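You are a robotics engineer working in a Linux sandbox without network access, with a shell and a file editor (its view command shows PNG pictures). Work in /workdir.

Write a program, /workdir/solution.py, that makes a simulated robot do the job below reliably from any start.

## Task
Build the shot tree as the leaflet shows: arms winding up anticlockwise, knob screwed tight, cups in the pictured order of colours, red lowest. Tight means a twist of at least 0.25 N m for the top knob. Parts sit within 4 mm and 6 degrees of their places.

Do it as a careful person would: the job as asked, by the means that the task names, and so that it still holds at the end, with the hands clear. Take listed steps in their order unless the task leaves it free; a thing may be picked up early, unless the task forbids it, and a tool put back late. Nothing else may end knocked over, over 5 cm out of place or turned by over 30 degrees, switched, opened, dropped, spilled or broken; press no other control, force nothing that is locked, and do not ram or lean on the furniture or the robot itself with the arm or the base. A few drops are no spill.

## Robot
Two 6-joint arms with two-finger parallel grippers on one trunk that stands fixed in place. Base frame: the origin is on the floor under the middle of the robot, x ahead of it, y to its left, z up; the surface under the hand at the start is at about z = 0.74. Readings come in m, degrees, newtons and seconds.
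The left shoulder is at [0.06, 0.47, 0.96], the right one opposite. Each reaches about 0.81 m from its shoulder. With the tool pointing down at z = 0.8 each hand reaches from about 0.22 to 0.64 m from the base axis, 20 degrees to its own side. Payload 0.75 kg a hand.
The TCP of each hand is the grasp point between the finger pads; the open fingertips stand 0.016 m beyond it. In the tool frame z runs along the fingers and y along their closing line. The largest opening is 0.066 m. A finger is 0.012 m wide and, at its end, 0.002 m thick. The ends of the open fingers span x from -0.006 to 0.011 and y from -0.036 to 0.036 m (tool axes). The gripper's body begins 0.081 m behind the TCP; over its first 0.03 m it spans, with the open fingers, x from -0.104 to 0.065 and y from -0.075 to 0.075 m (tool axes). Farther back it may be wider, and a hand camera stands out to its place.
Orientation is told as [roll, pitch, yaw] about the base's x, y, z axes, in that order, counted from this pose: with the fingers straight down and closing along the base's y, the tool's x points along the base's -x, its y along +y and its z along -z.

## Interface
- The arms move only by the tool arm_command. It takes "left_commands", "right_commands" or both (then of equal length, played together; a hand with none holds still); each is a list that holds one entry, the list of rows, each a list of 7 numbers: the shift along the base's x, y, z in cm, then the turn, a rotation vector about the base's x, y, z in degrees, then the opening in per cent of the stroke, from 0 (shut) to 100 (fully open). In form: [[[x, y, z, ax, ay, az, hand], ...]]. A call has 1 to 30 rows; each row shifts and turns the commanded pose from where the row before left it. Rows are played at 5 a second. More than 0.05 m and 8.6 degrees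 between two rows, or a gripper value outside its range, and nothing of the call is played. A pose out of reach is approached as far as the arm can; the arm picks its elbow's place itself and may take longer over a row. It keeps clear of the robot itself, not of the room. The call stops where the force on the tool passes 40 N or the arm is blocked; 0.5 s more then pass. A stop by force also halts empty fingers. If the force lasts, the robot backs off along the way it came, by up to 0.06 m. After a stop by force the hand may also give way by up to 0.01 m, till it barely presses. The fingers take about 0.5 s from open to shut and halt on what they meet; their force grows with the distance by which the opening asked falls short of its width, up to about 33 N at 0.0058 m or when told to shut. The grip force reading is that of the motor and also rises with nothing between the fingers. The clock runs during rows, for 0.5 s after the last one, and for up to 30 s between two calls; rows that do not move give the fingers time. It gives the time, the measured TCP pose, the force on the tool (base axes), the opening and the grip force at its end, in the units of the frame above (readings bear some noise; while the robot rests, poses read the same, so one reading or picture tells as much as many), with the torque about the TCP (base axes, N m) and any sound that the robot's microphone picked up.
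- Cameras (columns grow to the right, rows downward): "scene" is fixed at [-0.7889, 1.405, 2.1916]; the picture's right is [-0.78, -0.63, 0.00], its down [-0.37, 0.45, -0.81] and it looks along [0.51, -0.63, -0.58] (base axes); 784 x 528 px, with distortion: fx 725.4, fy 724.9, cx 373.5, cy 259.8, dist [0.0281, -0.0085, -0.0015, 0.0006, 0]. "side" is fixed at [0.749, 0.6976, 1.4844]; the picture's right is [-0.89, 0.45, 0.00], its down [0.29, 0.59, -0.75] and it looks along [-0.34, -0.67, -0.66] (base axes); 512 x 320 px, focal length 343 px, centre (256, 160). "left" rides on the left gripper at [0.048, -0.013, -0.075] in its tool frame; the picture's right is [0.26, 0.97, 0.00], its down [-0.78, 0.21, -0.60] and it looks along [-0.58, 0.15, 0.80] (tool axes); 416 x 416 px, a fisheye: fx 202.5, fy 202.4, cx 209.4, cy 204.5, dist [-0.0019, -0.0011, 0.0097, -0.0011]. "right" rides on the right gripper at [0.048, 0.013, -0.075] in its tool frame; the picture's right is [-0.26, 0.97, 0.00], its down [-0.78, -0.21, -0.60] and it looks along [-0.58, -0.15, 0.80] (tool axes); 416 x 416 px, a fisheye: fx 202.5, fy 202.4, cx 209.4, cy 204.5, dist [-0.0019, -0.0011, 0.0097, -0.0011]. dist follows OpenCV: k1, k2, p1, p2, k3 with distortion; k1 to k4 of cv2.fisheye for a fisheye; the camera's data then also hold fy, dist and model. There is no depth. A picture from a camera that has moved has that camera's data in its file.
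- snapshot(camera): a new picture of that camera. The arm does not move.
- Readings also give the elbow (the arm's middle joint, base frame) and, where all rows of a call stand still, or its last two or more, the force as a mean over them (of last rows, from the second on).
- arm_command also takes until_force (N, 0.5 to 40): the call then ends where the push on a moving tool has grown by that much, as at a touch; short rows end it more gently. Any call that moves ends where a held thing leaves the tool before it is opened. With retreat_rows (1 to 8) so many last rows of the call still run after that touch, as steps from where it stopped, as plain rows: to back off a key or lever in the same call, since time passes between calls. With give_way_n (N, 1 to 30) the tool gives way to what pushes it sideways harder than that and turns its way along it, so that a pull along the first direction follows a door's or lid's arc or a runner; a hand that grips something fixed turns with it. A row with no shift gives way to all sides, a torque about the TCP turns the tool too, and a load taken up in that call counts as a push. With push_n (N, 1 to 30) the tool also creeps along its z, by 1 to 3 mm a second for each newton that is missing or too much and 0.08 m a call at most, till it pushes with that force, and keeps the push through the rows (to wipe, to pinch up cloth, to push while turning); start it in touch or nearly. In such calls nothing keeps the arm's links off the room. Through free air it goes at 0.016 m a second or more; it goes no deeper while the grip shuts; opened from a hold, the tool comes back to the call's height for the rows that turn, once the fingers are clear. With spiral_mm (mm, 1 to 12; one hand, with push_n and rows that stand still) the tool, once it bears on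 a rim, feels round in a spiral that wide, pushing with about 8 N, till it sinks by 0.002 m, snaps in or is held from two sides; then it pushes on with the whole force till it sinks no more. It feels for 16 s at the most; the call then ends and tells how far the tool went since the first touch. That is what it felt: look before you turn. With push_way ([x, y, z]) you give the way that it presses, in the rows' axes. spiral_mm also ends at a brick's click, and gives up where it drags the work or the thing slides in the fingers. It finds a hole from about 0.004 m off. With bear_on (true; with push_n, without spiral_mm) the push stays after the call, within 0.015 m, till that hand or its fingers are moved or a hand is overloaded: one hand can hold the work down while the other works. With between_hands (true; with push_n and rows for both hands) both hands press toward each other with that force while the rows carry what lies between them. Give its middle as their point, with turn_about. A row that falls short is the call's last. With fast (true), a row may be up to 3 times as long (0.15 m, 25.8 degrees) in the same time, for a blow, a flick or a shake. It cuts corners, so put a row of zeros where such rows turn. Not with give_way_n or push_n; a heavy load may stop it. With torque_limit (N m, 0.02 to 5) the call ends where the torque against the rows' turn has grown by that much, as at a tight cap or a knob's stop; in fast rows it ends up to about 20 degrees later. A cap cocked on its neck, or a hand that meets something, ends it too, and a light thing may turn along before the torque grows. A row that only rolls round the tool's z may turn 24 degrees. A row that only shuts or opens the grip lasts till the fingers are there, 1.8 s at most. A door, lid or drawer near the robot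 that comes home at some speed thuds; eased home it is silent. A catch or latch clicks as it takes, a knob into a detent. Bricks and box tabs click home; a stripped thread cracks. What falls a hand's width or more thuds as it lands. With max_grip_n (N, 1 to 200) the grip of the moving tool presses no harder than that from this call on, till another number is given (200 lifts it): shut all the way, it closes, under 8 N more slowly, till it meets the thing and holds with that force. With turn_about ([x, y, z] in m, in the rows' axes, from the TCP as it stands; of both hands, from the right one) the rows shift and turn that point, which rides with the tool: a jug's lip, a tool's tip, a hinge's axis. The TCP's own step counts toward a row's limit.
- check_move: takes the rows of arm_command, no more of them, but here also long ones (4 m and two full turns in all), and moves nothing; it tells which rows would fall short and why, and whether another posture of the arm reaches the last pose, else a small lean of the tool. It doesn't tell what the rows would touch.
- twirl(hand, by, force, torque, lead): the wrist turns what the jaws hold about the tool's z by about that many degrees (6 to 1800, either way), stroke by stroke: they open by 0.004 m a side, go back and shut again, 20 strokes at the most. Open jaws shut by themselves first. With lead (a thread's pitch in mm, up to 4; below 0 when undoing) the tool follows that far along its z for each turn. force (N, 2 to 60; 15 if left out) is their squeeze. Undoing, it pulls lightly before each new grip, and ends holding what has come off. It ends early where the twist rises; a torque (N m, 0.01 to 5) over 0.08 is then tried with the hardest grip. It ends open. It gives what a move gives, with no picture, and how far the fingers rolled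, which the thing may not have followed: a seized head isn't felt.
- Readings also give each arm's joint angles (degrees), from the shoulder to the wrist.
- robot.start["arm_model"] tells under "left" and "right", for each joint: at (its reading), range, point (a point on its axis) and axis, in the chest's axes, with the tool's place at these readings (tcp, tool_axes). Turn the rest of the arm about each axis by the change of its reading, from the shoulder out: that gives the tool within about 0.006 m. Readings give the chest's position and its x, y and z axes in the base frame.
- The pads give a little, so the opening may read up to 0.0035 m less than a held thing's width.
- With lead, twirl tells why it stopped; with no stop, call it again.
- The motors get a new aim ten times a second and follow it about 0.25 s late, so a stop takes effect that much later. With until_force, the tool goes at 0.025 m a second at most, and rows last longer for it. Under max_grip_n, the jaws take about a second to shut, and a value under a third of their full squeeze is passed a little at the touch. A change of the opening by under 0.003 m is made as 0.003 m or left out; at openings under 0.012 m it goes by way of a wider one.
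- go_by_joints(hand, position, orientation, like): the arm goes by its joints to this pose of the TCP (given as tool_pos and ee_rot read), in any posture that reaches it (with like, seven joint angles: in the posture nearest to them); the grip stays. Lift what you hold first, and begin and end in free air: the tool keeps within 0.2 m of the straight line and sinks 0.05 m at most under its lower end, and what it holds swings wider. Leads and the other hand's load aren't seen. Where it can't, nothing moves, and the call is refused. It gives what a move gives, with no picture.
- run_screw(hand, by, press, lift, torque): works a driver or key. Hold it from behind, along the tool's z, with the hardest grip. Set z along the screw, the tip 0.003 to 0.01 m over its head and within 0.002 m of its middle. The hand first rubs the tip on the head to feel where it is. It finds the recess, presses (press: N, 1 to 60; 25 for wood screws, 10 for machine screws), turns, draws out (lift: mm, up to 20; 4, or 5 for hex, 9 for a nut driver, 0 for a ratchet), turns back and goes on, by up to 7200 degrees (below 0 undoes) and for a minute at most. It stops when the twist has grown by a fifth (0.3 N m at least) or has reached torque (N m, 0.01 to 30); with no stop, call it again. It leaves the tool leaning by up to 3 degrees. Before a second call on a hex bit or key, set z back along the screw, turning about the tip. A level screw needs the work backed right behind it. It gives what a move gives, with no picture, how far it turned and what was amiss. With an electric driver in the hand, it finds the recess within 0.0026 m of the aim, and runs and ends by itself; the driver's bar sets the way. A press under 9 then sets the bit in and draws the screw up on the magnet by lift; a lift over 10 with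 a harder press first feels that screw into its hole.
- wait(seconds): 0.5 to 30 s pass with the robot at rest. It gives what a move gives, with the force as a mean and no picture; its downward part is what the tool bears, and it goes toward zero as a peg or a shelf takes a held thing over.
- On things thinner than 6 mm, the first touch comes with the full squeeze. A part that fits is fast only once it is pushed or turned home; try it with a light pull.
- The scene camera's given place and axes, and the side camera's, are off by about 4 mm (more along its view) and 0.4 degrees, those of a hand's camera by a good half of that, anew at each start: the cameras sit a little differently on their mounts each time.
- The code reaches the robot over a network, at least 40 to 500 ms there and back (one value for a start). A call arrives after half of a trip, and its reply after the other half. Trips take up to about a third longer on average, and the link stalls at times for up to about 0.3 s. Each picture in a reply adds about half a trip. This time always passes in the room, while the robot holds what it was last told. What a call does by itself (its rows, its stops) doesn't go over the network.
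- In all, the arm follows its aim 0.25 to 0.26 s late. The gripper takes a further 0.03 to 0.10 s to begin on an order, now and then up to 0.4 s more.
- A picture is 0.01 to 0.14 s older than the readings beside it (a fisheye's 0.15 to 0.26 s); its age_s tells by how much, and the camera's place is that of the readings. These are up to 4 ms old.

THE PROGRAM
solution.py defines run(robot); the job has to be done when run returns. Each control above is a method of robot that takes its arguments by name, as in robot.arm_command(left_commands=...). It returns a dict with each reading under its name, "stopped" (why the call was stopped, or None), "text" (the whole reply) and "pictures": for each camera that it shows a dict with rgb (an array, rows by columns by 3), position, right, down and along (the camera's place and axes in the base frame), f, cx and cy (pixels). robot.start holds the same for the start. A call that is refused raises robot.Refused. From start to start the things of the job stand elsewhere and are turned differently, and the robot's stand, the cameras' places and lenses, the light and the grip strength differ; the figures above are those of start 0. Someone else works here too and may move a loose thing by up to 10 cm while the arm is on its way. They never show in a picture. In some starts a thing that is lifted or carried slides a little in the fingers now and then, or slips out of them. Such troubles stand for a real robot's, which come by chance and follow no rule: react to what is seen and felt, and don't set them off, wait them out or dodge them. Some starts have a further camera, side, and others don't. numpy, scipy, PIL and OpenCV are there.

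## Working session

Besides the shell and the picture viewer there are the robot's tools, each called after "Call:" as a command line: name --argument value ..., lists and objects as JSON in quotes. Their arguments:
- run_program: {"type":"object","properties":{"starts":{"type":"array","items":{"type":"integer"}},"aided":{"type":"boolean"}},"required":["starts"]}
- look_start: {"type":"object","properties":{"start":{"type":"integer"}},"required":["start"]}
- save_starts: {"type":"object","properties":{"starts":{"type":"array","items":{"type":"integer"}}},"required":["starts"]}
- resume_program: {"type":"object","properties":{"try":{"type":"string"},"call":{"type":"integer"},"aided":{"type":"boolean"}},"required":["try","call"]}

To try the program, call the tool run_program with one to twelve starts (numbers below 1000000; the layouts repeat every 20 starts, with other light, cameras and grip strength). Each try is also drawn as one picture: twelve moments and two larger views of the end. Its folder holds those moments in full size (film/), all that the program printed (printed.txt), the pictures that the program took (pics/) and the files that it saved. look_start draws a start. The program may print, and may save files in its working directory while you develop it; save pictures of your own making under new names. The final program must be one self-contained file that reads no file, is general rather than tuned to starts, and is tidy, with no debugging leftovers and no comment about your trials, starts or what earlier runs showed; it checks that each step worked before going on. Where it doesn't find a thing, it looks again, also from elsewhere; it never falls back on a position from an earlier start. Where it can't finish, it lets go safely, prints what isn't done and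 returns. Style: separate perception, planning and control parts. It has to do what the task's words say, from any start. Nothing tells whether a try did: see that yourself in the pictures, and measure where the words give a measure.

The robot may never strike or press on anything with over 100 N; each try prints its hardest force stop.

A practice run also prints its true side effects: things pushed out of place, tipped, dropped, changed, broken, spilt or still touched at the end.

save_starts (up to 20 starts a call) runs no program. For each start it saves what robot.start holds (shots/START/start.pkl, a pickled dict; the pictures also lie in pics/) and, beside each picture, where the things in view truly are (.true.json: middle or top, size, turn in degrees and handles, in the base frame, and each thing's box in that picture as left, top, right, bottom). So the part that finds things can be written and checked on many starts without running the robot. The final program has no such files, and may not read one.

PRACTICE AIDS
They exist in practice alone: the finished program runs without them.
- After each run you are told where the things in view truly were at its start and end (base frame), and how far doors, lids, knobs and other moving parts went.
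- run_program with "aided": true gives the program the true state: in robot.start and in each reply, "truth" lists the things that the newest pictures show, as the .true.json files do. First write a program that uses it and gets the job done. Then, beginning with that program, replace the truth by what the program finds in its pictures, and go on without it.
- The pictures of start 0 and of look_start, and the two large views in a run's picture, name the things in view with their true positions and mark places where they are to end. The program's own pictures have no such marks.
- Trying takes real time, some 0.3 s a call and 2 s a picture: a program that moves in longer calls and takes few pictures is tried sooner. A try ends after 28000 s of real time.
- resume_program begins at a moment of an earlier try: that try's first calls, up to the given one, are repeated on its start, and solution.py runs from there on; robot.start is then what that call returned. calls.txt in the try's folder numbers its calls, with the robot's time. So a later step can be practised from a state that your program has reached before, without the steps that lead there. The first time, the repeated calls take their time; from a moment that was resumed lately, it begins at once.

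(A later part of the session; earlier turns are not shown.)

```bash
cd /workdir; sed -n 34,175p src/c_planning.py
```

```text
                      cost + ((tilt - best_tilt) / 25) ** 2)
                     for azimuth in azimuths for tilt in tilts for on_top, cost in cameras], Grasp)


def opening_for(width):
    return np.minimum(width + 0.017, STROKE)


ALL_ROUND = range(0, 360, 15)
RING_FLATS = (0, 45, -45, 135, -135, 180)
ROUND_DISH = [azimuth for azimuth in ALL_ROUND if abs(wrap(azimuth, 180)) <= 60]
THREADING_GRASPS = grasps_at((0, 0, 0.011), 2 * RING_FLAT, RING_FLATS, range(10, 45, 4), 28, cost_on_top=0)
TILTS = (5, 15, 25, 33, 40, 46, 50, 54, 60)
GRASPS = {
    "arm": np.r_[grasps_at((0, 0, 0.011), 2 * RING_FLAT, RING_FLATS, TILTS, 20, 0, 0.3),
                 grasps_at((0, 0, 0.0165), 2 * RING_FLAT, (90, -90), TILTS, 20, 1.2, 1.5),
                 grasps_at((ARM_LENGTH, 0, 0.0095), 2 * DISH_RADIUS, ROUND_DISH, TILTS, 20, 0.7, 1)],
    "cup": grasps_at((0, 0, 0.038), 0.043, ALL_ROUND, range(0, 61, 10), 25, 0, 1.5),
    "knob": grasps_at((0, 0, 0.009), 2 * KNOB_RADIUS, ALL_ROUND, TILTS, 15, 0, 1.5)}
SCREWING_GRASPS = grasps_at((0, 0, 0.009), 2 * KNOB_RADIUS, ALL_ROUND, range(8, 41, 4), 15, 0)
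STRAIGHTENING_GRASPS = grasps_at((ARM_LENGTH, 0, 0.008), 2 * DISH_RADIUS,
                                 [a for a in ROUND_DISH if abs(wrap(a, 180)) <= 45], TILTS, 20, 0, 0.5)
# Orientations of a hand that sets a part down, and the tilts up to which a part that is let go of falls upright.
ATTITUDES = np.array([rot(0, roll * DEG) @ leaning(0, tilt * DEG, on_top)
                      for roll in (0, 38, -38) for tilt in range(0, 61, 15) for on_top in (False, True)])
RIGHTS_ITSELF = {"arm": 61 * DEG, "cup": 16 * DEG, "knob": 35 * DEG}
NOT_RIGHTED = 25  # the cost of leaving a part lying


def pinches(point, width, azimuths, R=np.eye(3)):
    """Grasps from all directions about some closing lines, which R turns out of the level."""
    grasps = grasps_at(R.T @ point, width, azimuths, range(0, 360, 15), 0, 0, 0)
    grasps["tool"], grasps["cost"] = pose(R) @ grasps["tool"], 0
    return grasps


ON_ITS_SIDE = rot(0, np.pi / 2)
ANY_GRASPS = {
    "arm": np.r_[pinches((0, 0, 0.0105), 2 * RING_FLAT, (0, 45, -45)),
                 pinches((ARM_LENGTH, 0, 0.007), 2 * DISH_RADIUS, (0, 30, -30, 60, -60)),
                 pinches((0.047, 0, 0.004), 0.008, (0,), ON_ITS_SIDE),
                 pinches((0, 0.013, 0.0105), RING_HEIGHT, (0,), ON_ITS_SIDE),
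                 pinches((0, -0.013, 0.0105), RING_HEIGHT, (0,), ON_ITS_SIDE)],
    "cup": pinches((0, 0, 0.038), 0.043, range(0, 180, 15)),
    "knob": pinches((0, 0, 0.007), 2 * KNOB_RADIUS, range(0, 180, 15))}


def awkwardness(tools):
    """A cost for hands that lean far or close along a sloping line."""
    return ((np.pi - tilt_of(tools)) / (50 * DEG)) ** 2 + (tools[..., 2, 1] / 0.22) ** 2


def grasps_for(shape, T):
    """Of all grasps, those that a hand coming straight down can take on a part that lies in the pose T."""
    grasps, part = ANY_GRASPS[shape.name].copy(), Drums([(shape, T)])
    grasps["cost"] = awkwardness(T @ grasps["tool"])

    def fits(grasp):
        hand, tools = hand_balls(opening_for(grasp["width"])), raised(T @ grasp["tool"], np.linspace(0, LIFT, 8))
        return tilt_of(tools[0]) > 105 * DEG and (part.distance(moved(tools, hand[:, :3])) > hand[:, 3]).all()

    return grasps[[grasp["cost"] < 9 and fits(grasp) for grasp in grasps]]


def ways_to_rest(shape, grasp):
    """Poses in which a hand with that grasp can leave a part on the table, and their costs."""
    rests = resting(shape, np.r_[np.eye(3)[None], ATTITUDES @ grasp["tool"][:3, :3].T])
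    tools, hand = rests @ grasp["tool"], hand_balls(opening_for(grasp["width"]))
    centres = moved(rests, shape.centre[None])[:, 0, 2]
    free = (moved(tools, hand[:, :3])[..., 2] - hand[:, 3] > 0.003).all(1) & (tilt_of(tools) > 115 * DEG)
    free &= moved(tools, PINCH[None])[:, 0, 2] > centres - 0.01  # else the part would fall onto the hand
    tilts = tilt_of(rests)
    costs = 0.25 * awkwardness(tools) + 60 * centres + 2 * tilts + NOT_RIGHTED * (tilts > RIGHTS_ITSELF[shape.name])
    return rests[free], costs[free]


def all_round(T):
    """The pose turned about its own upright axis in even steps."""
    return T @ pose(rot(2, np.array(ALL_ROUND) * DEG))


def clockwise(angle):
    return 0, -angle / 2, -angle


def strain(q):
    """A cost for postures near the joints' limits or near a singular one."""
    room = np.minimum(q - JOINT_MIN, JOINT_MAX - q) / DEG
    return (ramp(room, np.array([8, 10, 20, 15, 20, 8]), 0) ** 2).sum(-1) * 1.5


class Extent:
    """The part of the table that the parts were found on. The leaflet leans back somewhere beyond it."""

    def __init__(self):
        self.y = np.linspace(-0.7, 0.7, 71)
        self.far, self.near = np.full(len(self.y), 0.62), 0.3
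        self.right, self.left = -0.4, 0.4

    def include(self, body):
        balls = balls_of(body.shape)
        x, y, _ = moved(body.local, balls[:, :3]).T
        aside = np.maximum(np.abs(self.y[:, None] - y) - 0.1, 0)
        self.far = np.maximum(self.far, (x + balls[:, 3] + 0.035 - aside).max(1))
        self.near = min(self.near, (x - balls[:, 3]).min())
        self.right, self.left = min(self.right, (y - balls[:, 3]).min()), max(self.left, (y + balls[:, 3]).max())

    def inside(self, points):
        """How far points lie inside the part of the table that is fit for putting things down."""
        x, y = points[..., 0], points[..., 1]
        return np.minimum.reduce([x - self.near, 0.63 - x, y - self.right, self.left - y])

    def off_walls(self, y):
        """Distance to walls that may stand close beside the arms or the outermost parts."""
        return np.minimum(y - min(self.right - 0.08, -SIDE_ROOM), max(self.left + 0.08, SIDE_ROOM) - y)


class Room:
    """What one robot arm has to keep clear of, as the map has it now."""

    def __init__(self, planner, side, drums):
        self.world, self.extent, self.shunned = planner.world, planner.extent, planner.shunned[side]
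        self.side, self.drums = side, drums

    def gaps(self, q, opening, load=None):
        """Least gaps to all else and to the table for postures q[n, 6]; load: balls in the tool's frame."""
        elbow, wrist, as_read = forward(self.side, q)
        hand = hand_balls(opening)
        balls = hand if load is None else np.vstack([hand, load])
        points = np.concatenate([moved(self.world.tool(self.side, q), balls[:, :3]),
                                 np.stack([elbow, (elbow + wrist) / 2], 1)], 1)
        radii = np.r_[balls[:, 3], 0.04, 0.04]
        x, y, z = np.moveaxis(points, 2, 0)
        leaflet = np.interp(y, self.extent.y, self.extent.far) + 0.5 * z - x
        parked_arm = np.maximum(0.36 + SIDES[self.side] * y, x - 0.42)
        gaps = np.minimum.reduce([self.drums.distance(points), leaflet, parked_arm, self.extent.off_walls(y)]) - radii
        trunk = (moved(as_read, balls[:, :3])[..., ::2] - TRUNK_EDGE).max(2) - balls[:, 3]
        return np.minimum(gaps.min(1), trunk.min(1)), (z - radii).min(1)

    def clearance(self, q, opening, load=None):
        return np.minimum(*self.gaps(q, opening, load))
```

```bash
cd /workdir; cat src/d_control.py src/e_handling.py
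```

```text
# ======================================================================================================
# Control
# ======================================================================================================

JOINT_SAG = np.array([0, 2.3, 1.3, 7, 7, 0]) * DEG  # per metre of gravity lever
JOINT_FRICTION = np.array([0.16, 0.5, 0.4, 0.16, 0.27, 0.25]) * DEG
LOADED_FRICTION = np.array([0, 1.15, 0, 0, 0, 0]) * DEG  # per metre of gravity lever
JOINT_STOPS = np.array([175, 69.8, 178, 175, 126, 175]) * DEG  # the robot would cut a command beyond these short
ROW_SHIFT, ROW_TURN, ROWS_PER_CALL = 0.049, 8.5 * DEG, 30


def tool_reading(side, reply):
    R = Rotation.from_euler("xyz", reply[side + "_ee_rot"], degrees=True).as_matrix() @ FINGERS_DOWN
    return pose(R, np.array(reply[side + "_tool_pos"]) - TABLE_HEIGHT * UP)


def last_ways(start, path):
    """For each row of a path, the way in which each joint has last moved."""
    ways, last = [np.zeros(6)], start
    for q in path:
        moving = np.abs(q - last) > 0.04 * DEG
        ways.append(np.where(moving, np.sign(q - last), ways[-1]))
        last = np.where(moving, q, last)
    return np.array(ways[1:])


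class Limb:
    """One robot arm. It follows paths of joint readings and makes up for the joints' sag and friction."""

    def __init__(self, robot, side):
        self.robot, self.side = robot, side
        self.take(robot.start)
        self.command = self.q - self.sag(self.q)
        self.opening = STROKE
        self.miss = 0.0  # how far from its aim the tool came to rest

    def take(self, reply):
        self.q = inverse(self.side, tool_reading(self.side, reply))
        self.width = reply[self.side + "_grip_width"]
        trace("force", self, np.array(reply[self.side + "_ft_force"]))
        self.torque = np.array(reply[self.side + "_ft_torque"])
        self.stopped = reply.get("stopped")

    def twist(self):
        """Torque about an upright axis, as the last joint feels it, which the arm's friction spoils least."""
        axis = forward(self.side, self.q)[2][:3, 2]
        return self.torque @ axis / axis[2]

    def sag(self, q):
        return JOINT_SAG * gravity_levers(self.side, q)

    def play(self, commands, openings=None, **options):
        """Sends one row for each joint command, or several where the step is too long for one."""
        commands = np.minimum(commands, JOINT_STOPS)
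        openings = np.broadcast_to(self.opening if openings is None else openings, len(commands))
        poses = forward(self.side, np.vstack([self.command, commands]))[2]
        rows = []
        for before, after, opening in zip(poses, poses[1:], openings):
            shift = after[:3, 3] - before[:3, 3]
            turn = Rotation.from_matrix(after[:3, :3] @ before[:3, :3].T).as_rotvec()
            n = int(max(np.linalg.norm(shift) / ROW_SHIFT, np.linalg.norm(turn) / ROW_TURN)) + 1
            rows += [np.r_[shift * 100 / n, turn / DEG / n, 100 * min(opening / STROKE, 1)].tolist()] * n
        self.command, self.opening = commands[-1], float(openings[-1])
        for first in range(0, len(rows), ROWS_PER_CALL):
            call = {self.side + "_commands": [rows[first:first + ROWS_PER_CALL]]}
            self.take(self.robot.arm_command(**call, **options))
            if self.stopped:
                self.command = self.q - self.sag(self.q)
                break

    def follow(self, path, openings=None, touching=False, ways=None, **options):
        """Goes through joint readings, one a row, and comes to rest at the last."""
        levers = gravity_levers(self.side, path)
        plain = path - JOINT_SAG * levers
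        ways = last_ways(self.q, path) if ways is None else ways
        commands = plain + ways * (JOINT_FRICTION + LOADED_FRICTION * np.abs(levers))
        if openings is not None:
            openings = np.pad(np.broadcast_to(openings, len(path)), (0, 2), mode="edge")
        self.play(np.vstack([commands, commands[-1], plain[-1]]), openings, **options)
        self.miss = apart(*forward(self.side, np.array([self.q, path[-1]]))[2])[0]
        if not touching and not self.stopped:  # a long miss is no error of the model to be made up for
            self.command = self.command + 0.004 / max(self.miss, 0.008) * (self.q - path[-1])

    def travel(self, waypoints, opening=None):
        """Goes straight in joint space from one waypoint to the next, easing in and out of each."""
        path, ways, start = [], [], self.q
        for end in waypoints:
            tools = forward(self.side, np.linspace(start, end, 9))[2]
            length = np.linalg.norm(np.diff(tools[:, :3, 3], axis=0), axis=1).sum()
            rows = int(max(length / 0.03, np.abs(end - start).max() / (6 * DEG))) + 2
            path.append(start + np.outer(eased(rows), end - start))
            # A joint that barely moves is shaken free of its friction by the others.
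            ways += [np.clip((end - start) / (2.5 * DEG), -1, 1)] * rows
            start = end
        self.follow(np.vstack(path), opening, ways=np.array(ways))

    def grip(self, opening, squeeze=None):
        options = {} if squeeze is None else {"max_grip_n": squeeze}
        self.play(np.array([self.command] * 2), opening, **options)


# ======================================================================================================
# Handling: looking, picking and placing, each checked by sight
# ======================================================================================================

HELD_UP = 0.013  # a hand that ends this far from its aim has met something
SQUEEZE = {"arm": 200, "cup": 9, "knob": 200}  # N; 200 is the hardest grip
JUST_GRASPED = spread((1.2, 0.8, 1.2), (1.5, 2.5, 2))  # in the tool's frame


class Hands:
    """Both robot arms with their cameras, working on the map."""

    def __init__(self, robot):
        self.robot = robot
        self.limbs = {side: Limb(robot, side) for side in SIDES}
        self.world = Map({side: invert(tool_reading(side, robot.start)) @ camera_reading(robot.start["pictures"][side])
                          for side in SIDES})
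        self.planner = Planner(self.world)
        self.active = "right"  # the other arm is parked
        self.gripped = 0.0  # the width of what its hand has taken

    def held(self, side):
        return next((body for body in self.world.bodies if body.holder == side), None)

    def load(self, side):
        """Balls in the tool's frame that cover the part in a hand, or None."""
        body = self.held(side)
        return body and np.c_[moved(body.local, balls_of(body.shape)[:, :3]), balls_of(body.shape)[:, 3]]

    def picture(self, side):
        limb, picture = self.limbs[side], self.robot.snapshot(camera=side)["pictures"][side]
        return View(side, picture, self.world.mounts[side], limb.q, limb.width)

    def look(self, side):
        """Corrects the map by a new picture; loose parts that are gone from their places count as lost."""
        view = self.picture(side)
        for body in self.world.observe(view):
            body.lost = body in self.world.loose() or body.shape is CUP and body.holder not in SIDES
        trace("look", view)
        return view

    def check_tree(self):
        """Makes sure that the last picture showed the tree where the map has it."""
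        tree = self.world.bodies[0]
        parts = [body for body in self.world.bodies if tree in (body, body.holder)]
        if 2 * sum(part.missed for part in parts) > sum(part.seen for part in parts):
            tree.lost = True
            raise Trouble("the tree is not where it was")

    def arrived(self, side):
        """Notes the end of a move, and makes sure that it was not stopped and that the hand has not lost its part."""
        limb, body = self.limbs[side], self.held(side)
        self.world.move(side, limb.q)
        if body:
            self.world.loosen(body, spread(0.15, 0.25))
            if limb.width < 0.4 * self.gripped:
                body.holder, body.local, body.lost = None, flat_pose(*self.world.pose(body)[:2, 3]), True
                raise Trouble(f"the {body.name} slipped out of the {side} hand")
        if limb.stopped:
            raise Trouble(f"the {side} arm was stopped: {limb.stopped}")

    def travel(self, side, q, opening=None):
        """Goes to a posture by a free way, once the other arm is parked."""
        if side != self.active:
            self.travel(self.active, mirrored(self.active, PARK))
            self.active = side
        limb, room = self.limbs[side], self.planner.room(side, [self.held(side)])
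        limb.travel(room.route(limb.q, q, max(limb.width, opening or 0), self.load(side)), opening)
        self.arrived(side)
        trace("travel", side, limb.q - q)

    def trace_path(self, side, tools, **options):
        """Follows tool poses, one a row."""
        limb = self.limbs[side]
        path = self.world.readings(side, tools)
        if np.abs(np.diff(np.vstack([limb.q, path]), axis=0)).max() > 40 * DEG:
            raise Trouble(f"the {side} wrist cannot follow")
        limb.follow(path, **options)
        self.arrived(side)
        trace("path", side, tools[-1])

    def glide(self, side, T, pace=0.012, turn_pace=4 * DEG, **options):
        """Takes the tool straight to a pose."""
        start = self.world.tool(side)
        distance, angle = apart(start, T)
        self.trace_path(side, between(start, T, eased(int(max(distance / pace, angle / turn_pace)) + 1)), **options)

    def tool_for(self, body, T):
        return T @ invert(body.local)

    def align(self, side, aim, tolerance, tries=4):
        """Looks and corrects until the tool is at aim(). tolerance: level distance, height and angle."""
        for left in range(tries, -1, -1):
            if self.limbs[side].miss > HELD_UP:
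                raise Trouble(f"the {side} hand is held up")
            self.look(side)
            now, wanted = self.world.tool(side), aim()
            off = moved(now, PINCH[None])[0] - moved(wanted, PINCH[None])[0]
            error = np.array([np.hypot(*off[:2]), abs(off[2]), apart(now, wanted)[1]])
            trace("align", error)
            if (error < tolerance).all() or not left:
                return (error / tolerance).max()
            self.glide(side, wanted)

    def rise(self, side, height=LIFT):
        self.glide(side, raised(self.world.tool(side), height))

    def rise_if_free(self, side, height=LIFT):
        """Rises by a height, or less if the hand or its part would come up against the tree or a standing part."""
        tools = raised(self.world.tool(side), np.linspace(0, height, 12))
        room = self.planner.room(side, [self.held(side), *(body for body in self.world.bodies if body.awry())])
        gaps = room.gaps(self.world.readings(side, tools), self.limbs[side].width, self.load(side))[0]
        closing_in = gaps[1:] < min(gaps[0] - 0.004, CLOSE_MARGIN)
        self.glide(side, tools[np.argmax(np.r_[closing_in, True])])

    def reach(self, body, side, grasp, lift=LIFT, place=None):
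        """Brings the open fingers round a part, or round the pose place() that the part is near to."""
        world = self.world
        trace("step", "reach", body.name, side, grasp)

        def aim():
            if body.lost:
                raise Trouble(f"the {body.name} is not where it was")
            return (place() if place else world.pose(body)) @ grasp["tool"]

        planned = aim()
        self.travel(side, world.readings(side, raised(planned, lift)), opening_for(grasp["width"]))
        self.look(side)
        if body.holder is None:
            body.lost |= not body.seen
        else:
            self.check_tree()
        shift = apart(planned, aim())[0]
        room = self.planner.room(side, [body])
        if shift > 0.015 or shift > 0.003 and np.isinf(room.rate(aim()[None], self.limbs[side].width, lift)[0]):
            raise Trouble(f"the {body.name} has shifted")
        self.glide(side, aim())
        if self.align(side, aim, (0.0015, 0.002, 3 * DEG), 3) > 2.5:
            raise Trouble(f"cannot get the fingers round the {body.name}")

    def pick(self, body, side, grasp):
        world, limb = self.world, self.limbs[side]
        self.reach(body, side, grasp)
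        limb.grip(0, SQUEEZE[body.shape.name])
        trace("grip", limb.width, grasp["width"])
        self.gripped = grasp["width"]
        if abs(limb.width + 0.001 - self.gripped) > 0.005:
            body.lost = True
            raise Trouble(f"missed the {body.name}")
        local = invert(world.tool(side)) @ world.pose(body)
        local[1, 3] -= moved(local @ grasp["tool"], PINCH[None])[0, 1]
        to_part = adjoint(invert(pose(p=-PINCH) @ local))
        world.put(body, local, to_part @ JUST_GRASPED @ to_part.T, side)
        self.rise_if_free(side)

    def look_at_load(self, side):
        view, body = self.look(side), self.held(side)
        if not body.seen:
            find_in_hand(self.world, view, body)

    def carry(self, body, side, T):
        """Takes a held part to a pose in free air, and sees how it lies in the hand before and after."""
        self.look_at_load(side)
        q = self.world.readings(side, self.tool_for(body, T))
        if not ((q > JOINT_MIN - 3 * DEG) & (q < JOINT_MAX + 3 * DEG)).all():
            raise Trouble(f"the {body.name} has slid too far in the fingers")
        self.travel(side, q)
        self.look_at_load(side)

    def carry_to_tree(self, body, side, T):
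        self.carry(body, side, T)
        self.check_tree()
        if not body.seen:
            raise Trouble(f"cannot make out the {body.name} in the hand")

    def set_down(self, body, side, tool):
        """Lowers a held part onto something. A cup then slides up in the fingers, which shows in their opening."""
        width = self.limbs[side].width
        self.glide(side, tool, pace=0.003, touching=True)
        if body.shape is CUP:
            slid = (width - self.limbs[side].width) / 2 * CUP_HEIGHT / (CUP_RIM - CUP_FOOT)
            body.local = body.local @ flat_pose(0, 0, 0, slid)
            self.world.loosen(body, spread(1 + 0.2 * abs(slid) / MM, 1.5))

    def let_go(self, body, side, local, doubt, holder=None):
        limb = self.limbs[side]
        limb.grip(opening_for(limb.width))
        self.world.move(side, limb.q)
        self.world.put(body, local, doubt, holder)

    def put_down(self, body, side, T):
        """Sets a held part on the table."""
        trace("step", "put down", body.name, side, T[:3, 3])
        self.carry(body, side, raised(T, LIFT))
        self.glide(side, self.tool_for(body, raised(T, 0.004)))
        self.look(side)
        self.set_down(body, side, self.tool_for(body, raised(T, -0.001)))
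        at, upright = self.world.pose(body), tilt_of(T) < 3 * DEG
        self.let_go(body, side, flat_pose(*at[:2, 3], yaw_of(at)) if upright else at, ON_TABLE)
        body.lost = not upright  # it has yet to be seen how it settles
        self.rise(side)
        self.look(side)
        body.lost |= not body.seen

    def shift(self, body, leg):
        self.pick(body, leg.side, leg.grasp)
        self.put_down(body, leg.side, leg.pose)
        self.find_lost()

    def bring(self, body, grasps, goal):
        """Gets a part into a hand that can take it to a goal, by way of the table if need be. Gives that move."""
        for stops in range(3):
            move = self.planner.direct(body, grasps, goal)
            if move.cost > EASY * (1 + stops):
                leg = self.planner.relay(body, grasps, goal)
                trace("step", "relay", move.cost, leg.cost)
                if leg.cost + 2 < move.cost:
                    self.shift(body, leg)
                    continue
            if move.side:
                self.pick(body, move.side, move.grasp)
                return move
            break
        raise Trouble(f"no way to take the {body.name} to its place")

    def view_from_above(self, point, distance, steepness, count):
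        """Yields views of a point from different directions, with the arm at work if it can."""
        taken = []
        for side in sorted(SIDES, key=lambda s: s != self.active):
            for q, azimuth in zip(*self.planner.viewpoints(side, point, distance, steepness)):
                if len(taken) < count and all(abs(wrap(azimuth - other)) > 50 * DEG for other in taken):
                    taken.append(azimuth)
                    self.travel(side, q, STROKE)
                    yield self.look(side)

    def look_around(self, point):
        """Yields views, first of the table near a point and then of all of it."""
        yield from self.view_from_above(point, 0.3, 65 * DEG, 3)
        for side in sorted(SIDES, key=lambda s: s != self.active):
            for q in SURVEY:
                self.travel(side, mirrored(side, q), STROKE)
                yield self.look(side)

    def search(self, body):
        """Finds a lost part, and looks at it from close by unless it is plain how it lies."""
        trace("step", "search", body.name)
        views = []
        for view in self.look_around(self.world.pose(body)[:3, 3]):
            views.append(view)
            if len(views) > 1 and (quality := find_again(self.world, views[-3:], body)):
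                break
        else:
            raise Trouble(f"cannot find the {body.name}")
        self.planner.extent.include(body)
        if body.awry() or body.holder is None and quality < 0.92:
            views = views[-1:] + list(self.view_from_above(body.centre(), 0.16, 55 * DEG, 3))
            body.lost = True
            if not find_again(self.world, views[-3:], body):
                raise Trouble(f"cannot make out how the {body.name} lies")

    def find_lost(self):
        """Searches for the parts other than the tree that count as lost, or turn out to be lost meanwhile."""
        for body in 2 * self.world.bodies[1:]:
            if body.lost:
                self.search(body)

    def free_hands(self):
        """After trouble: puts down what a hand still holds and lifts the hand clear."""
        side = self.active
        limb, body = self.limbs[side], self.held(side)
        if body is None and limb.opening == 0:
            limb.grip(opening_for(max(limb.width, 0.035)))
        self.world.move(side, limb.q)
        if limb.miss > HELD_UP or self.planner.room(side).clearance(limb.q[None], limb.width)[0] < 0.015:
            self.rise_if_free(side, 0.04)
        if body:
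            self.look_at_load(side)
            move = self.planner.rescue(body, {side: np.array([(invert(body.local), limb.width, 0)], Grasp)})
            if move.side is None:
                raise Trouble(f"nowhere to put the {body.name} down")
            self.put_down(body, side, move.pose)

    def withdraw(self):
        """Leaves both hands empty and parked, as far as that can be done."""
        limb = self.limbs[self.active]
        for _ in range(3):
            try:
                self.free_hands()
                return self.travel(self.active, mirrored(self.active, PARK))
            except (Trouble, self.robot.Refused) as trouble:
                print("While withdrawing:", trouble)
        limb.grip(opening_for(limb.width))
```

```bash
cd /workdir; cat src/f_job.py
```

```text
# ======================================================================================================
# The job
# ======================================================================================================

OVER_STUD = STUD_TOP + 0.022
HIGHEST_HANGING = 0.135  # an arm that sticks higher up is pushed down to here by the next one
ON_STUD, KNOB_HOME = 0.2093, FIRST_SEAT + 8 * RING_HEIGHT  # the knob's bottom at both ends of the thread
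# Heights of a part's bottom where it meets the top, is pushed to and counts as on; the turn that it is given there.
Entry = namedtuple("Entry", "top aim past turn")
ONTO_POST = Entry(POST_TOP, POST_SHOULDER - 0.006, POST_SHOULDER - 0.0025, 0.0)
ONTO_STUD = Entry(STUD_TOP, ON_STUD - 0.001, STUD_TOP - 0.002, 55 * DEG)
SEATED, CLAMPED = spread((0.25, 0.25, 0.5), (0.6, 1.5, 2)), spread(0.25, (0.15, 0.15, 1))
TIGHT = 0.55  # N m as read, which leaves room for the joints' friction over the 0.25 N m that are asked for
# A weaker grip slips over the knurl before that; each ridge is a new try with all the twist that it can give.
LEAST_SLIP, SLIPPING_TURN = 0.32, 0.75 * TURN
LAST_STRETCH = 0.002
MOST_STEPS, MOST_TRIES = 70, 8


class Job:
    def __init__(self, robot):
        self.hands = Hands(robot)
        self.world, self.planner = self.hands.world, self.hands.planner
        self.tree = self.knob = None
        self.arms, self.cups, self.stack = [], [], []
        self.tight = False
        self.cleared = Counter()

    def on_post(self, height, yaw=0.0):
        return self.world.pose(self.tree) @ flat_pose(0, 0, yaw, height)

    def in_tree(self, body):
        return invert(self.world.pose(self.tree)) @ self.world.pose(body)

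    def jolted(self, shift, turn):
        """The tree has been touched, so it and its arms may have moved by some mm and degrees."""
        self.world.loosen(self.tree, spread((shift, shift, 0), (0, 0, turn)))
        for arm in self.stack if not self.tight else ():
            self.world.loosen(arm, spread((0, 0, shift / 4), turn))

    # ---- Getting to know the robot and the table ----

    def survey(self):
        hands, world = self.hands, self.world
        for side, limb in hands.limbs.items():
            start = forward(side, limb.q)[2]
            up = inverse(side, raised(start, max(0.31 - start[2, 3], 0)))
            limb.travel([up] if side == "right" else [up, mirrored(side, PARK)])
        views = []
        for side, limb in hands.limbs.items():
            for q in SURVEY:
                limb.travel([mirrored(side, q)])
                views.append(hands.picture(side))
            if side == "right":
                limb.travel([PARK])
        hands.active = "left"
        calibrate_roughly(world, views)
        rough = world.doubt.copy()
        find_parts(world, views)
        for view in views:
            world.observe(view)
        self.tree, self.knob = world.bodies[0], world.bodies[-1]
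        self.arms = [body for body in world.bodies if body.shape is ARM]
        self.cups = sorted((b for b in world.bodies if b.shape is CUP), key=lambda b: COLOUR_ORDER.index(b.colour))
        for body in world.bodies:
            self.planner.extent.include(body)
        world.move("right", hands.limbs["right"].q)
        if self.tree.lost:
            raise Trouble("cannot find the base with the post")
        close = self.sight_post()
        world.doubt = rough
        for body in world.bodies:
            if not body.lost:
                world.put(body, flat_pose(*body.local[:2, 3], yaw_of(body.local)), ON_TABLE)
        for view in views + close:
            world.observe(view)
        for side, limb in hands.limbs.items():
            world.move(side, limb.q)
        hands.find_lost()
        turn = flat_pose(0, 0, self.planner.tree_turn(self.tree, self.cups))
        world.put(self.tree, self.tree.local @ turn, spread((1, 1, 0.1), (0.05, 0.05, 0.7)))
        trace("step", "tree", self.tree.local[:2, 3] * 1000, yaw_of(self.tree.local) / DEG)

    def sight_post(self):
        """Looks at the post from close by until it is plain how its facets are turned. Gives these views."""
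        views = []
        for distance, steepness in ((0.13, 45), (0.12, 60), (0.14, 30)):
            for view in self.hands.view_from_above(self.on_post(0.185)[:3, 3], distance, steepness * DEG, 3):
                views.append(view)
                yaw = post_yaw(views, self.tree)
                if yaw is not None and len(views) > 1:
                    self.tree.local = flat_pose(*self.tree.local[:2, 3], yaw)
                    return views
        raise Trouble("cannot make out the post's facets")

    def find_tree(self):
        hands = self.hands
        views = list(hands.view_from_above(self.on_post(0.1)[:3, 3], 0.3, 65 * DEG, 3))
        if not find_tree(self.world, views):
            raise Trouble("cannot find the tree")
        if all(arm.hanging for arm in self.stack):
            self.sight_post()
            self.world.put(self.tree, self.tree.local, spread((2, 2, 0.1), (0.05, 0.05, 1)))
        hands.look(hands.active)
        trace("step", "tree now", self.tree.local[:2, 3] * 1000, yaw_of(self.tree.local) / DEG)

    def recover(self):
        """Empties the hands, finds what is lost and sets fallen parts upright, the uppermost first."""
        self.hands.free_hands()
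        if self.tree.lost:
            self.find_tree()
        self.hands.find_lost()
        for _ in range(3):
            for body in sorted(self.world.loose(), key=lambda b: -b.centre()[2]):
                if body.awry():
                    self.uncover(body)
                    self.clear_away(body)

    def task_for(self, body):
        """The grasps with which a part can be set in its place, and that place."""
        if body.shape is ARM:
            level = len(self.stack)
            lowest = max(seat(level)[2, 3], 0.165)
            return THREADING_GRASPS, Goal(self.on_post(lowest, level * FACET)[None], OVER_STUD - lowest)
        if body.shape is KNOB:
            return SCREWING_GRASPS, Goal(all_round(self.on_post(ON_STUD)), KNOB_LIFT, clockwise(ONTO_STUD.turn))
        level = self.cups.index(body)
        arm = self.stack[level].local if level < len(self.stack) else seat(level)
        return GRASPS["cup"], Goal(all_round(self.on_post(0) @ arm @ IN_DISH), CUP_LIFT)

    def remoteness(self, body):
        """Level distance from the post's axis to a part."""
        balls = balls_of(body.shape)
        return (np.linalg.norm(moved(self.in_tree(body), balls[:, :3])[:, :2], axis=1) - balls[:, 3]).min()

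    def roofed(self, body, level):
        """Whether the arm of a level would be in the way of lifting a part."""
        balls = balls_of(body.shape)
        points = moved(raised(self.in_tree(body), np.linspace(0, LIFT + 0.02, 8)), balls[:, :3])
        return (Drums([(ARM, seat(level))]).distance(points) - balls[:, 3]).min() < 0.008

    def clear_away(self, body):
        """Takes a part, if a hand can, to a place on the table where it is out of the way and easy to get at."""
        self.cleared[body] += not body.awry()
        leg = self.planner.rescue(body) if body.awry() else self.planner.relay(body, *self.task_for(body))
        trace("step", "clear away", body.name, body.awry(), leg.cost, leg.side and tilt_of(leg.pose) / DEG)
        if leg.side:
            self.hands.shift(body, leg)

    def uncover(self, body):
        for blocker in self.planner.blockers(body):
            if self.cleared[blocker] < 3:
                self.clear_away(blocker)

    def make_room(self):
        """Clears away the parts that the tree would grow into or shut in."""
        for body in self.world.loose():
            too_near = body.shape is not ARM and self.remoteness(body) < CROWN
            if self.cleared[body] < 3 and (too_near or self.planner.shut_in(body)):
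                self.uncover(body)
                self.clear_away(body)

    def fetch(self, body):
        self.uncover(body)
        return self.hands.bring(body, *self.task_for(body))

    def slip_on(self, body, side, yaw, entry):
        """Works a held part down over the post or the stud, with a wobble that grows from try to try."""
        hands = self.hands
        trace("step", "thread", len(self.stack))

        def aim(height, off=np.eye(4)):
            return hands.tool_for(body, self.on_post(height, yaw) @ off)

        hands.carry_to_tree(body, side, self.on_post(OVER_STUD, yaw))
        for attempt in range(6):
            hands.glide(side, aim(entry.top + 0.003), pace=0.008)
            hands.align(side, lambda: aim(entry.top + 0.003), (0.0008, 0.0025, 0.8 * DEG))
            hands.check_tree()
            turns = entry.turn * eased(4 + 2 * attempt + int(entry.turn / (4.5 * DEG)))
            steps = [(height, 0) for height in np.linspace(entry.top, entry.aim, 6)] + [(entry.aim, t) for t in turns]
            sizes = np.sin(np.linspace(0, np.pi, len(steps))) * attempt
            hands.trace_path(side, np.array([
                aim(height, flat_pose(0.5 * MM * size * np.cos(1.3 * k), 0.5 * MM * size * np.sin(1.3 * k),
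                                      0.7 * DEG * size * np.sin(0.9 * k) - turn))
                for k, ((height, turn), size) in enumerate(zip(steps, sizes))]), touching=True)
            self.jolted(0.2, 0.2)
            hands.look(side)
            trace("step", "threaded?", attempt, to_twist(invert(flat_pose(0, 0, yaw)) @ self.in_tree(body)) / np.r_[[MM] * 3, [DEG] * 3])
            if self.in_tree(body)[2, 3] < entry.past:
                return
            hands.rise(side, 0.01)
        hands.rise(side, 0.03)
        raise Trouble(f"the {body.name} does not go on")

    # ---- Arms ----

    def mount_arm(self):
        """Puts the next arm on the post."""
        def effort(arm):
            direct, access = self.planner.direct(arm, *self.task_for(arm)), self.planner.access(arm)
            urgency = 4 * self.roofed(arm, level) - 8 * min(self.remoteness(arm), 0.25)
            return min(direct.cost, 4 + access.cost) - urgency

        self.make_room()
        level = len(self.stack)
        arm = min((arm for arm in self.arms if arm not in self.stack), key=effort)
        for other in self.world.loose():
            if other is not arm and self.cleared[other] < 3 and self.roofed(other, level):
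                self.clear_away(other)
        side = self.fetch(arm).side
        self.slip_on(arm, side, level * FACET, ONTO_POST)
        self.lower(arm, side, level)
        if not arm.hanging:
            for below in range(level + 1):
                self.straighten(below)

    def lower(self, arm, side, level):
        """Guides a threaded arm down as far as the hand can follow; from there it slides or later arms push it."""
        hands, limb = self.hands, self.hands.limbs[side]
        home = seat(level)[2, 3]

        def aim(height):
            return hands.tool_for(arm, raised(self.on_post(0, level * FACET), height))

        heights = np.linspace(ONTO_POST.aim - 0.005, home - 0.001, 40)
        q = self.world.readings(side, aim(heights))
        self.stack.append(arm)
        gaps = self.planner.room(side, self.stack).clearance(q, opening_for(limb.width))
        free = within_limits(q) & (gaps > 0.003)
        lowest = heights[max(np.argmin(np.r_[free, False]) - 1, 0)]
        press, near_enough = (0.0015, 0.003) if free.all() else (0, 0.012)
        height, gained = self.in_tree(arm)[2, 3], 0.0
        try:
            for stage in range(1, 8):  # a stage is long only if the one before went well
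                if tilt_of(self.in_tree(arm)) > 2.5 * DEG:
                    hands.glide(side, aim(height), touching=True)  # a cocked ring would jam
                goal = max(height - 0.016 - 3 * max(gained, 0), lowest - press * stage)
                hands.glide(side, aim(goal), pace=0.006, touching=True)
                hands.look(side)
                gained, height = height - self.in_tree(arm)[2, 3], self.in_tree(arm)[2, 3]
                trace("step", "seat", height - home, height - goal, tilt_of(self.in_tree(arm)) / DEG)
                if height < lowest + near_enough:
                    break
        finally:
            hands.let_go(arm, side, seat(level), SEATED, self.tree)
            arm.hanging = left = min(height, max(home + 0.01, HIGHEST_HANGING)) - home
            for below in self.stack:
                below.hanging = min(below.hanging, left) if left > 0.003 else 0.0
        hands.rise(side, OVER_STUD - height)
        self.jolted(0.4, 0.6)
        trace("step", "released at", height, left)

    def straighten(self, level):
        """Takes a seated arm to the middle of its play on the post, by shutting the fingers round its dish."""
        hands, arm = self.hands, self.stack[level]
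        off = yaw_of(invert(seat(level)) @ arm.local)
        trace("step", "straight?", level, off / DEG, np.sqrt(self.world.doubt[arm.slot, arm.slot][5, 5]) / DEG)
        if abs(off) < 1.5 * DEG:
            return

        def place():
            return self.on_post(0) @ seat(level)

        cost, side, grasp, _ = self.planner.direct(arm, STRAIGHTENING_GRASPS, Goal(place()[None], CUP_LIFT), False)
        if cost > 4:
            return
        hands.reach(arm, side, grasp, CUP_LIFT, place)
        hands.limbs[side].grip(0, 4)
        hands.let_go(arm, side, seat(level), SEATED, self.tree)
        for above in self.stack[level + 1:]:
            above.local = flat_pose(0, 0, -off) @ above.local
            self.world.loosen(above, spread(0, (0, 0, 2)))
        hands.rise(side, CUP_LIFT)
        self.jolted(0.3, 0.3)
        hands.look(side)
        trace("step", "straightened", np.array([yaw_of(invert(seat(k)) @ a.local) / DEG for k, a in enumerate(self.stack)]))

    # ---- Knob ----

    def start_knob(self):
        """Sets the knob over the stud. Let go of there, it sinks onto the start of the thread."""
        hands, knob = self.hands, self.knob
        self.tight = False
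        _, side, _, planned = self.fetch(knob)
        self.slip_on(knob, side, yaw_of(invert(self.on_post(0)) @ planned), ONTO_STUD)
        hands.let_go(knob, side, flat_pose(0, 0, 0, ON_STUD), spread((0.2, 0.2, 1), 0.3), self.tree)
        hands.rise(side, KNOB_LIFT)

    def screw_knob(self):
        """Turns the knob down in strokes about the post until it is tight."""
        hands, knob = self.hands, self.knob
        arc, (_, side, grasp, _) = self.planner.stroke(knob)
        trace("step", "arc", arc / DEG)
        if side is None:
            raise Trouble("no hand can turn the knob")

        def aim(turn=0.0, press=0.0):
            return self.world.pose(knob) @ flat_pose(0, 0, -turn, -THREAD_PITCH * turn / TURN - press) @ grasp["tool"]

        hands.reach(knob, side, grasp, KNOB_LIFT)
        limb, resists, tight, slipped = hands.limbs[side], False, False, 0.0
        for _ in range(int(10 * TURN / arc)):
            limb.grip(0, SQUEEZE["knob"])
            knob.lost = abs(limb.width - 2 * KNOB_RADIUS) > 0.004
            if knob.lost:
                raise Trouble("the knob is not on the stud")
            if resists or knob.local[2, 3] < KNOB_HOME + LAST_STRETCH:
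                turn, twist, slips = self.tighten(side, aim, arc)
                slipped += slips * turn
                resists, tight = slips or twist > TIGHT / 2, twist > TIGHT or slipped > SLIPPING_TURN
            else:
                path = np.array([aim(turn, 0.001) for turn in arc * eased(int(arc / (5 * DEG)))])
                limb.follow(self.world.readings(side, path), touching=True, torque_limit=0.15)
                turn, resists = arc, bool(limb.stopped)
                trace("step", "stroke", limb.stopped, limb.twist(), limb.width)
            limb.grip(opening_for(2 * KNOB_RADIUS))
            self.world.move(side, limb.q)
            knob.local[2, 3] = max(knob.local[2, 3] - THREAD_PITCH * turn / TURN, KNOB_HOME)
            self.world.loosen(knob, spread((0, 0, 0.25), 0))
            self.jolted(0.5, 0.4)
            hands.glide(side, aim(), turn_pace=7 * DEG)
            hands.align(side, aim, (0.0012, 0.002, 3 * DEG), 0 if tight else 3)
            trace("step", "knob at", knob.local[2, 3] * 1000, "tree", self.tree.local[:2, 3] * 1000, yaw_of(self.tree.local) / DEG, "top arm", to_twist(self.stack[-1].local @ invert(seat(7)))[3:] / DEG)
            if tight:
                break
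        hands.rise(side, KNOB_LIFT)
        if not tight or knob.local[2, 3] > KNOB_HOME + 0.003:
            raise Trouble("the knob is not down and tight")
        self.tight = True
        for level, arm in enumerate(self.stack):  # they drooped in their play and are now pressed flat
            self.world.put(arm, flat_pose(0, 0, yaw_of(arm.local), seat(level)[2, 3]), CLAMPED, self.tree)
            arm.hanging = 0.0

    def tighten(self, side, aim, arc):
        """Turns the gripped knob in small steps. Gives the turn, the last twist and whether the fingers slipped."""
        limb = self.hands.limbs[side]
        turn, twists, widths = 0.0, [0.0], [limb.width]
        while turn < arc and np.mean(twists[-2:]) <= TIGHT:
            turn += np.interp(twists[-1], (0.2, 0.4), (8, 3)) * DEG
            self.hands.glide(side, aim(turn, 0.004), touching=True)  # pressing down keeps the base from walking
            twists.append(limb.twist())
            widths.append(limb.width)
            if np.linalg.norm((self.world.tool(side) - aim(turn))[:2, 3]) > 0.005:
                self.jolted(4, 3)
                break
        trace("step", "twists", np.array(twists[1:]), turn / DEG, np.ptp(widths) * 1000)
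        return turn, np.mean(twists[-2:]), max(twists) > LEAST_SLIP and np.ptp(widths) > 0.0006

    # ---- Cups ----

    def in_dish(self, level):
        """Pose of a level's cup, from its place in the dish."""
        return invert(self.world.pose(self.stack[level]) @ IN_DISH) @ self.world.pose(self.cups[level])

    def is_set(self, level):
        cup, off = self.cups[level], self.in_dish(level)
        return not cup.lost and np.hypot(*off[:2, 3]) < 0.0035 and abs(off[2, 3]) < 0.003 and tilt_of(off) < 5 * DEG

    def set_cup(self, level):
        hands, cup, arm = self.hands, self.cups[level], self.stack[level]
        _, side, _, planned = self.fetch(cup)
        place = IN_DISH @ flat_pose(0, 0, yaw_of(invert(self.world.pose(arm)) @ planned))

        def aim(height):
            return hands.tool_for(cup, self.world.pose(arm) @ raised(place, height))

        over_rim = DISH_HEIGHT - DISH_FLOOR + 0.005
        hands.carry_to_tree(cup, side, self.world.pose(arm) @ raised(place, CUP_LIFT))
        for _ in range(4):
            hands.glide(side, aim(over_rim), pace=0.008)
            hands.align(side, lambda: aim(over_rim), (0.001, 0.0025, 1.5 * DEG))
            hands.set_down(cup, side, aim(-0.001))
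            self.jolted(0.1, 0.1)
            hands.look(side)
            off = self.in_dish(level)
            trace("step", "cup in?", off[:3, 3] * 1000, tilt_of(off) / DEG)
            if off[2, 3] + CUP_FOOT * tilt_of(off) < 0.006:
                break
        else:
            hands.rise(side, CUP_LIFT)
            raise Trouble(f"the {cup.name} does not go into its dish")
        hands.let_go(cup, side, place, spread((1.2, 1.2, 0.7), 1), arm)
        hands.rise(side, CUP_LIFT)
        hands.look(side)
        cup.lost |= not cup.seen
        trace("step", "cup set", self.in_dish(level)[:3, 3] * 1000, tilt_of(self.in_dish(level)) / DEG)

    # ---- The whole ----

    def to_do(self):
        """The steps that are still open, in their order, each with what it is to bring about."""
        steps = [(f"arm {level + 1} on the post", self.mount_arm) for level in range(len(self.stack), 8)]
        if self.knob.holder is not self.tree:
            steps.append(("knob on the stud", self.start_knob))
        if self.knob.holder is not self.tree or not self.tight:
            steps.append(("knob tight", self.screw_knob))
        return steps + [(f"{cup.name} in its dish", partial(self.set_cup, level)) for level, cup in enumerate(self.cups)
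                        if level >= len(self.stack) or not self.is_set(level)]

    def inspect(self):
        """Looks at the whole tree once more, and gives the steps that turn out to be open."""
        list(self.hands.view_from_above(self.on_post(0.12)[:3, 3], 0.3, 55 * DEG, 2))
        trace("step", "final", np.array([yaw_of(invert(seat(k)) @ a.local) / DEG for k, a in enumerate(self.stack)]), np.array([np.hypot(*self.in_dish(k)[:2, 3]) * 1000 for k in range(8)]))
        return self.to_do()

    def build(self):
        hands, before, in_vain = self.hands, np.inf, 0
        self.survey()
        for _ in range(MOST_STEPS):
            steps = self.to_do() or self.inspect()
            before, in_vain = len(steps), 0 if len(steps) < before else in_vain + 1
            if not steps or in_vain >= MOST_TRIES:
                break
            try:
                self.recover()
                for _, step in self.to_do()[:1]:
                    trace("step", "=====", _)
                    step()
            except Trouble as trouble:
                trace("step", "TROUBLE", trouble)
                print("Setback:", trouble)
                self.planner.shunned[hands.active].append(self.world.tool(hands.active))


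def run(robot):
    job = Job(robot)
    trace("job", job)
    try:
        job.build()
    except (Trouble, robot.Refused) as trouble:
        print("Stopping:", trouble)
    job.hands.withdraw()
    undone = [name for name, _ in job.to_do()] if job.knob else ["the whole tree"]
    print("Not done: " + ", ".join(undone) if undone else "The shot tree is built.")
```

```bash
cd /workdir; cat z7.py; cat build.py; cat dev_main.py
```

```text
"how often a far part cannot be taken, with real calibrations"
import fake,sys,glob,numpy as np,pickle
P=fake.P; D=P.DEG
CAL=[pickle.load(open(f,'rb')) for f in sorted(glob.glob('states/3*.pkl'))]
CAL=[(c[0] if isinstance(c,(list,tuple)) else c) for c in CAL]
def cal(c):
    while not (isinstance(c,dict) and 'calibration' in c): c=c['state'] if isinstance(c,dict) else c[0]
    return c['calibration']
CAL=[cal(c) for c in CAL]
d=lambda c:min(np.hypot(*(c-P.SHOULDER[s][:2])) for s in P.SIDES)
R,j=fake.make(0); W=j.world; rng=np.random.default_rng(1); N=int(sys.argv[1])
for b,name in ((j.arms[0],'arm'),(j.cups[0],'cup'),(j.knob,'knob')):
  for lo,hi in ((0.70,0.715),(0.715,0.725),(0.725,0.735),(0.735,0.745)):
    res=[]
    while len(res)<(N if name=='arm' else N//3):
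        c=np.array([rng.uniform(0.58,0.72),rng.uniform(-0.12,0.12)])
        if not lo<d(c)<hi: continue
        j.tree.local=P.flat_pose(*[(0.465,-0.01),(0.465,-0.01),(0.465,-0.01),(0.415,-0.06),(0.465,-0.11),(0.515,-0.11),(0.465,-0.06),(0.415,-0.01)][rng.integers(8)])
        b.local=P.flat_pose(*c,rng.uniform(0,6.28))@P.flat_pose(-b.shape.centre[0],0); balls=P.balls_of(b.shape)
        if (P.Drums([(P.TREE,j.tree.local)]).distance(P.moved(b.local,balls[:,:3]))-balls[:,3]).min()<0.024: continue
        W.calibration={s:v*np.array([1,1,1,0,1])[:,None] for s,v in CAL[rng.integers(len(CAL))].items()}
        j.planner.extent=P.Extent(); j.planner.extent.include(b)
        res.append((j.planner.access(b,W.bodies[1:]).cost,j.planner.access(b,W.bodies).cost))
    r=np.array(res); print(name,lo,hi,'fail %.0f%%'%(100*np.isinf(r[:,0]).mean()),'without the post %.0f%%'%(100*np.isinf(r[:,1]).mean()),flush=True)
"concatenates src into one file without the trace calls, and lists unused names"
import ast,glob,re,sys
src=''.join(open(f).read() for f in sorted(glob.glob('/workdir/src/?_*.py')))
drop=set()
for n in ast.walk(ast.parse(src)):
    if isinstance(n,ast.Expr) and isinstance(n.value,ast.Call) and getattr(n.value.func,'id',None)=='trace': drop|=set(range(n.lineno,n.end_lineno+1))
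out=''.join(l for i,l in enumerate(src.splitlines(True),1) if i not in drop).rstrip()+'\n'
tree=ast.parse(out); open('/workdir/final.py','w').write(out)
words=re.findall(r'[A-Za-z_]\w*',re.sub(r'""".*?"""|#[^\n]*','',out,flags=re.S))
print('once only:',sorted({n for x in ast.walk(tree) for n in ([x.id] if isinstance(x,ast.Name) and isinstance(x.ctx,ast.Store) else [x.name] if isinstance(x,(ast.FunctionDef,ast.ClassDef)) else [x.attr] if isinstance(x,ast.Attribute) and isinstance(x.ctx,ast.Store) else [a.asname or a.name for a in x.names] if isinstance(x,(ast.Import,ast.ImportFrom)) else []) if words.count(n)==1}))
for f in ast.walk(tree):
    if isinstance(f,ast.FunctionDef):
        st={x.id for x in ast.walk(f) if isinstance(x,ast.Name) and isinstance(x.ctx,ast.Store)}|{a.arg for a in f.args.args}; ld={x.id for x in ast.walk(f) if isinstance(x,ast.Name) and isinstance(x.ctx,ast.Load)}
        if st-ld-{'_','self'}: print('unused in',f.name,st-ld-{'_','self'})
import builtins,symtable
g={};exec(compile(out,'final','exec'),g)
def walk(t):
    for s in t.get_symbols():
        if s.is_global() and s.is_referenced() and s.get_name() not in g and not hasattr(builtins,s.get_name()): print('undefined',s.get_name(),t.get_name())
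    for c in t.get_children(): walk(c)
walk(symtable.symtable(out,'final','exec'))
print('lines',out.count('\n'),'long:',[i for i,l in enumerate(out.splitlines(),1) if len(l)>120])
import os; os.environ['OMP_NUM_THREADS']=os.environ['OPENBLAS_NUM_THREADS']='1'
import sys; sys.path.insert(0,'/workdir')
import harness, devlog, cv2
cv2.setNumThreads(1)
P=harness.load()
def job(robot):
    P.trace=lambda kind,*a:kind=='job' and devlog.attach(P,a[0],robot)
    P.run(robot)
def run(robot): harness.main(robot,job)
```

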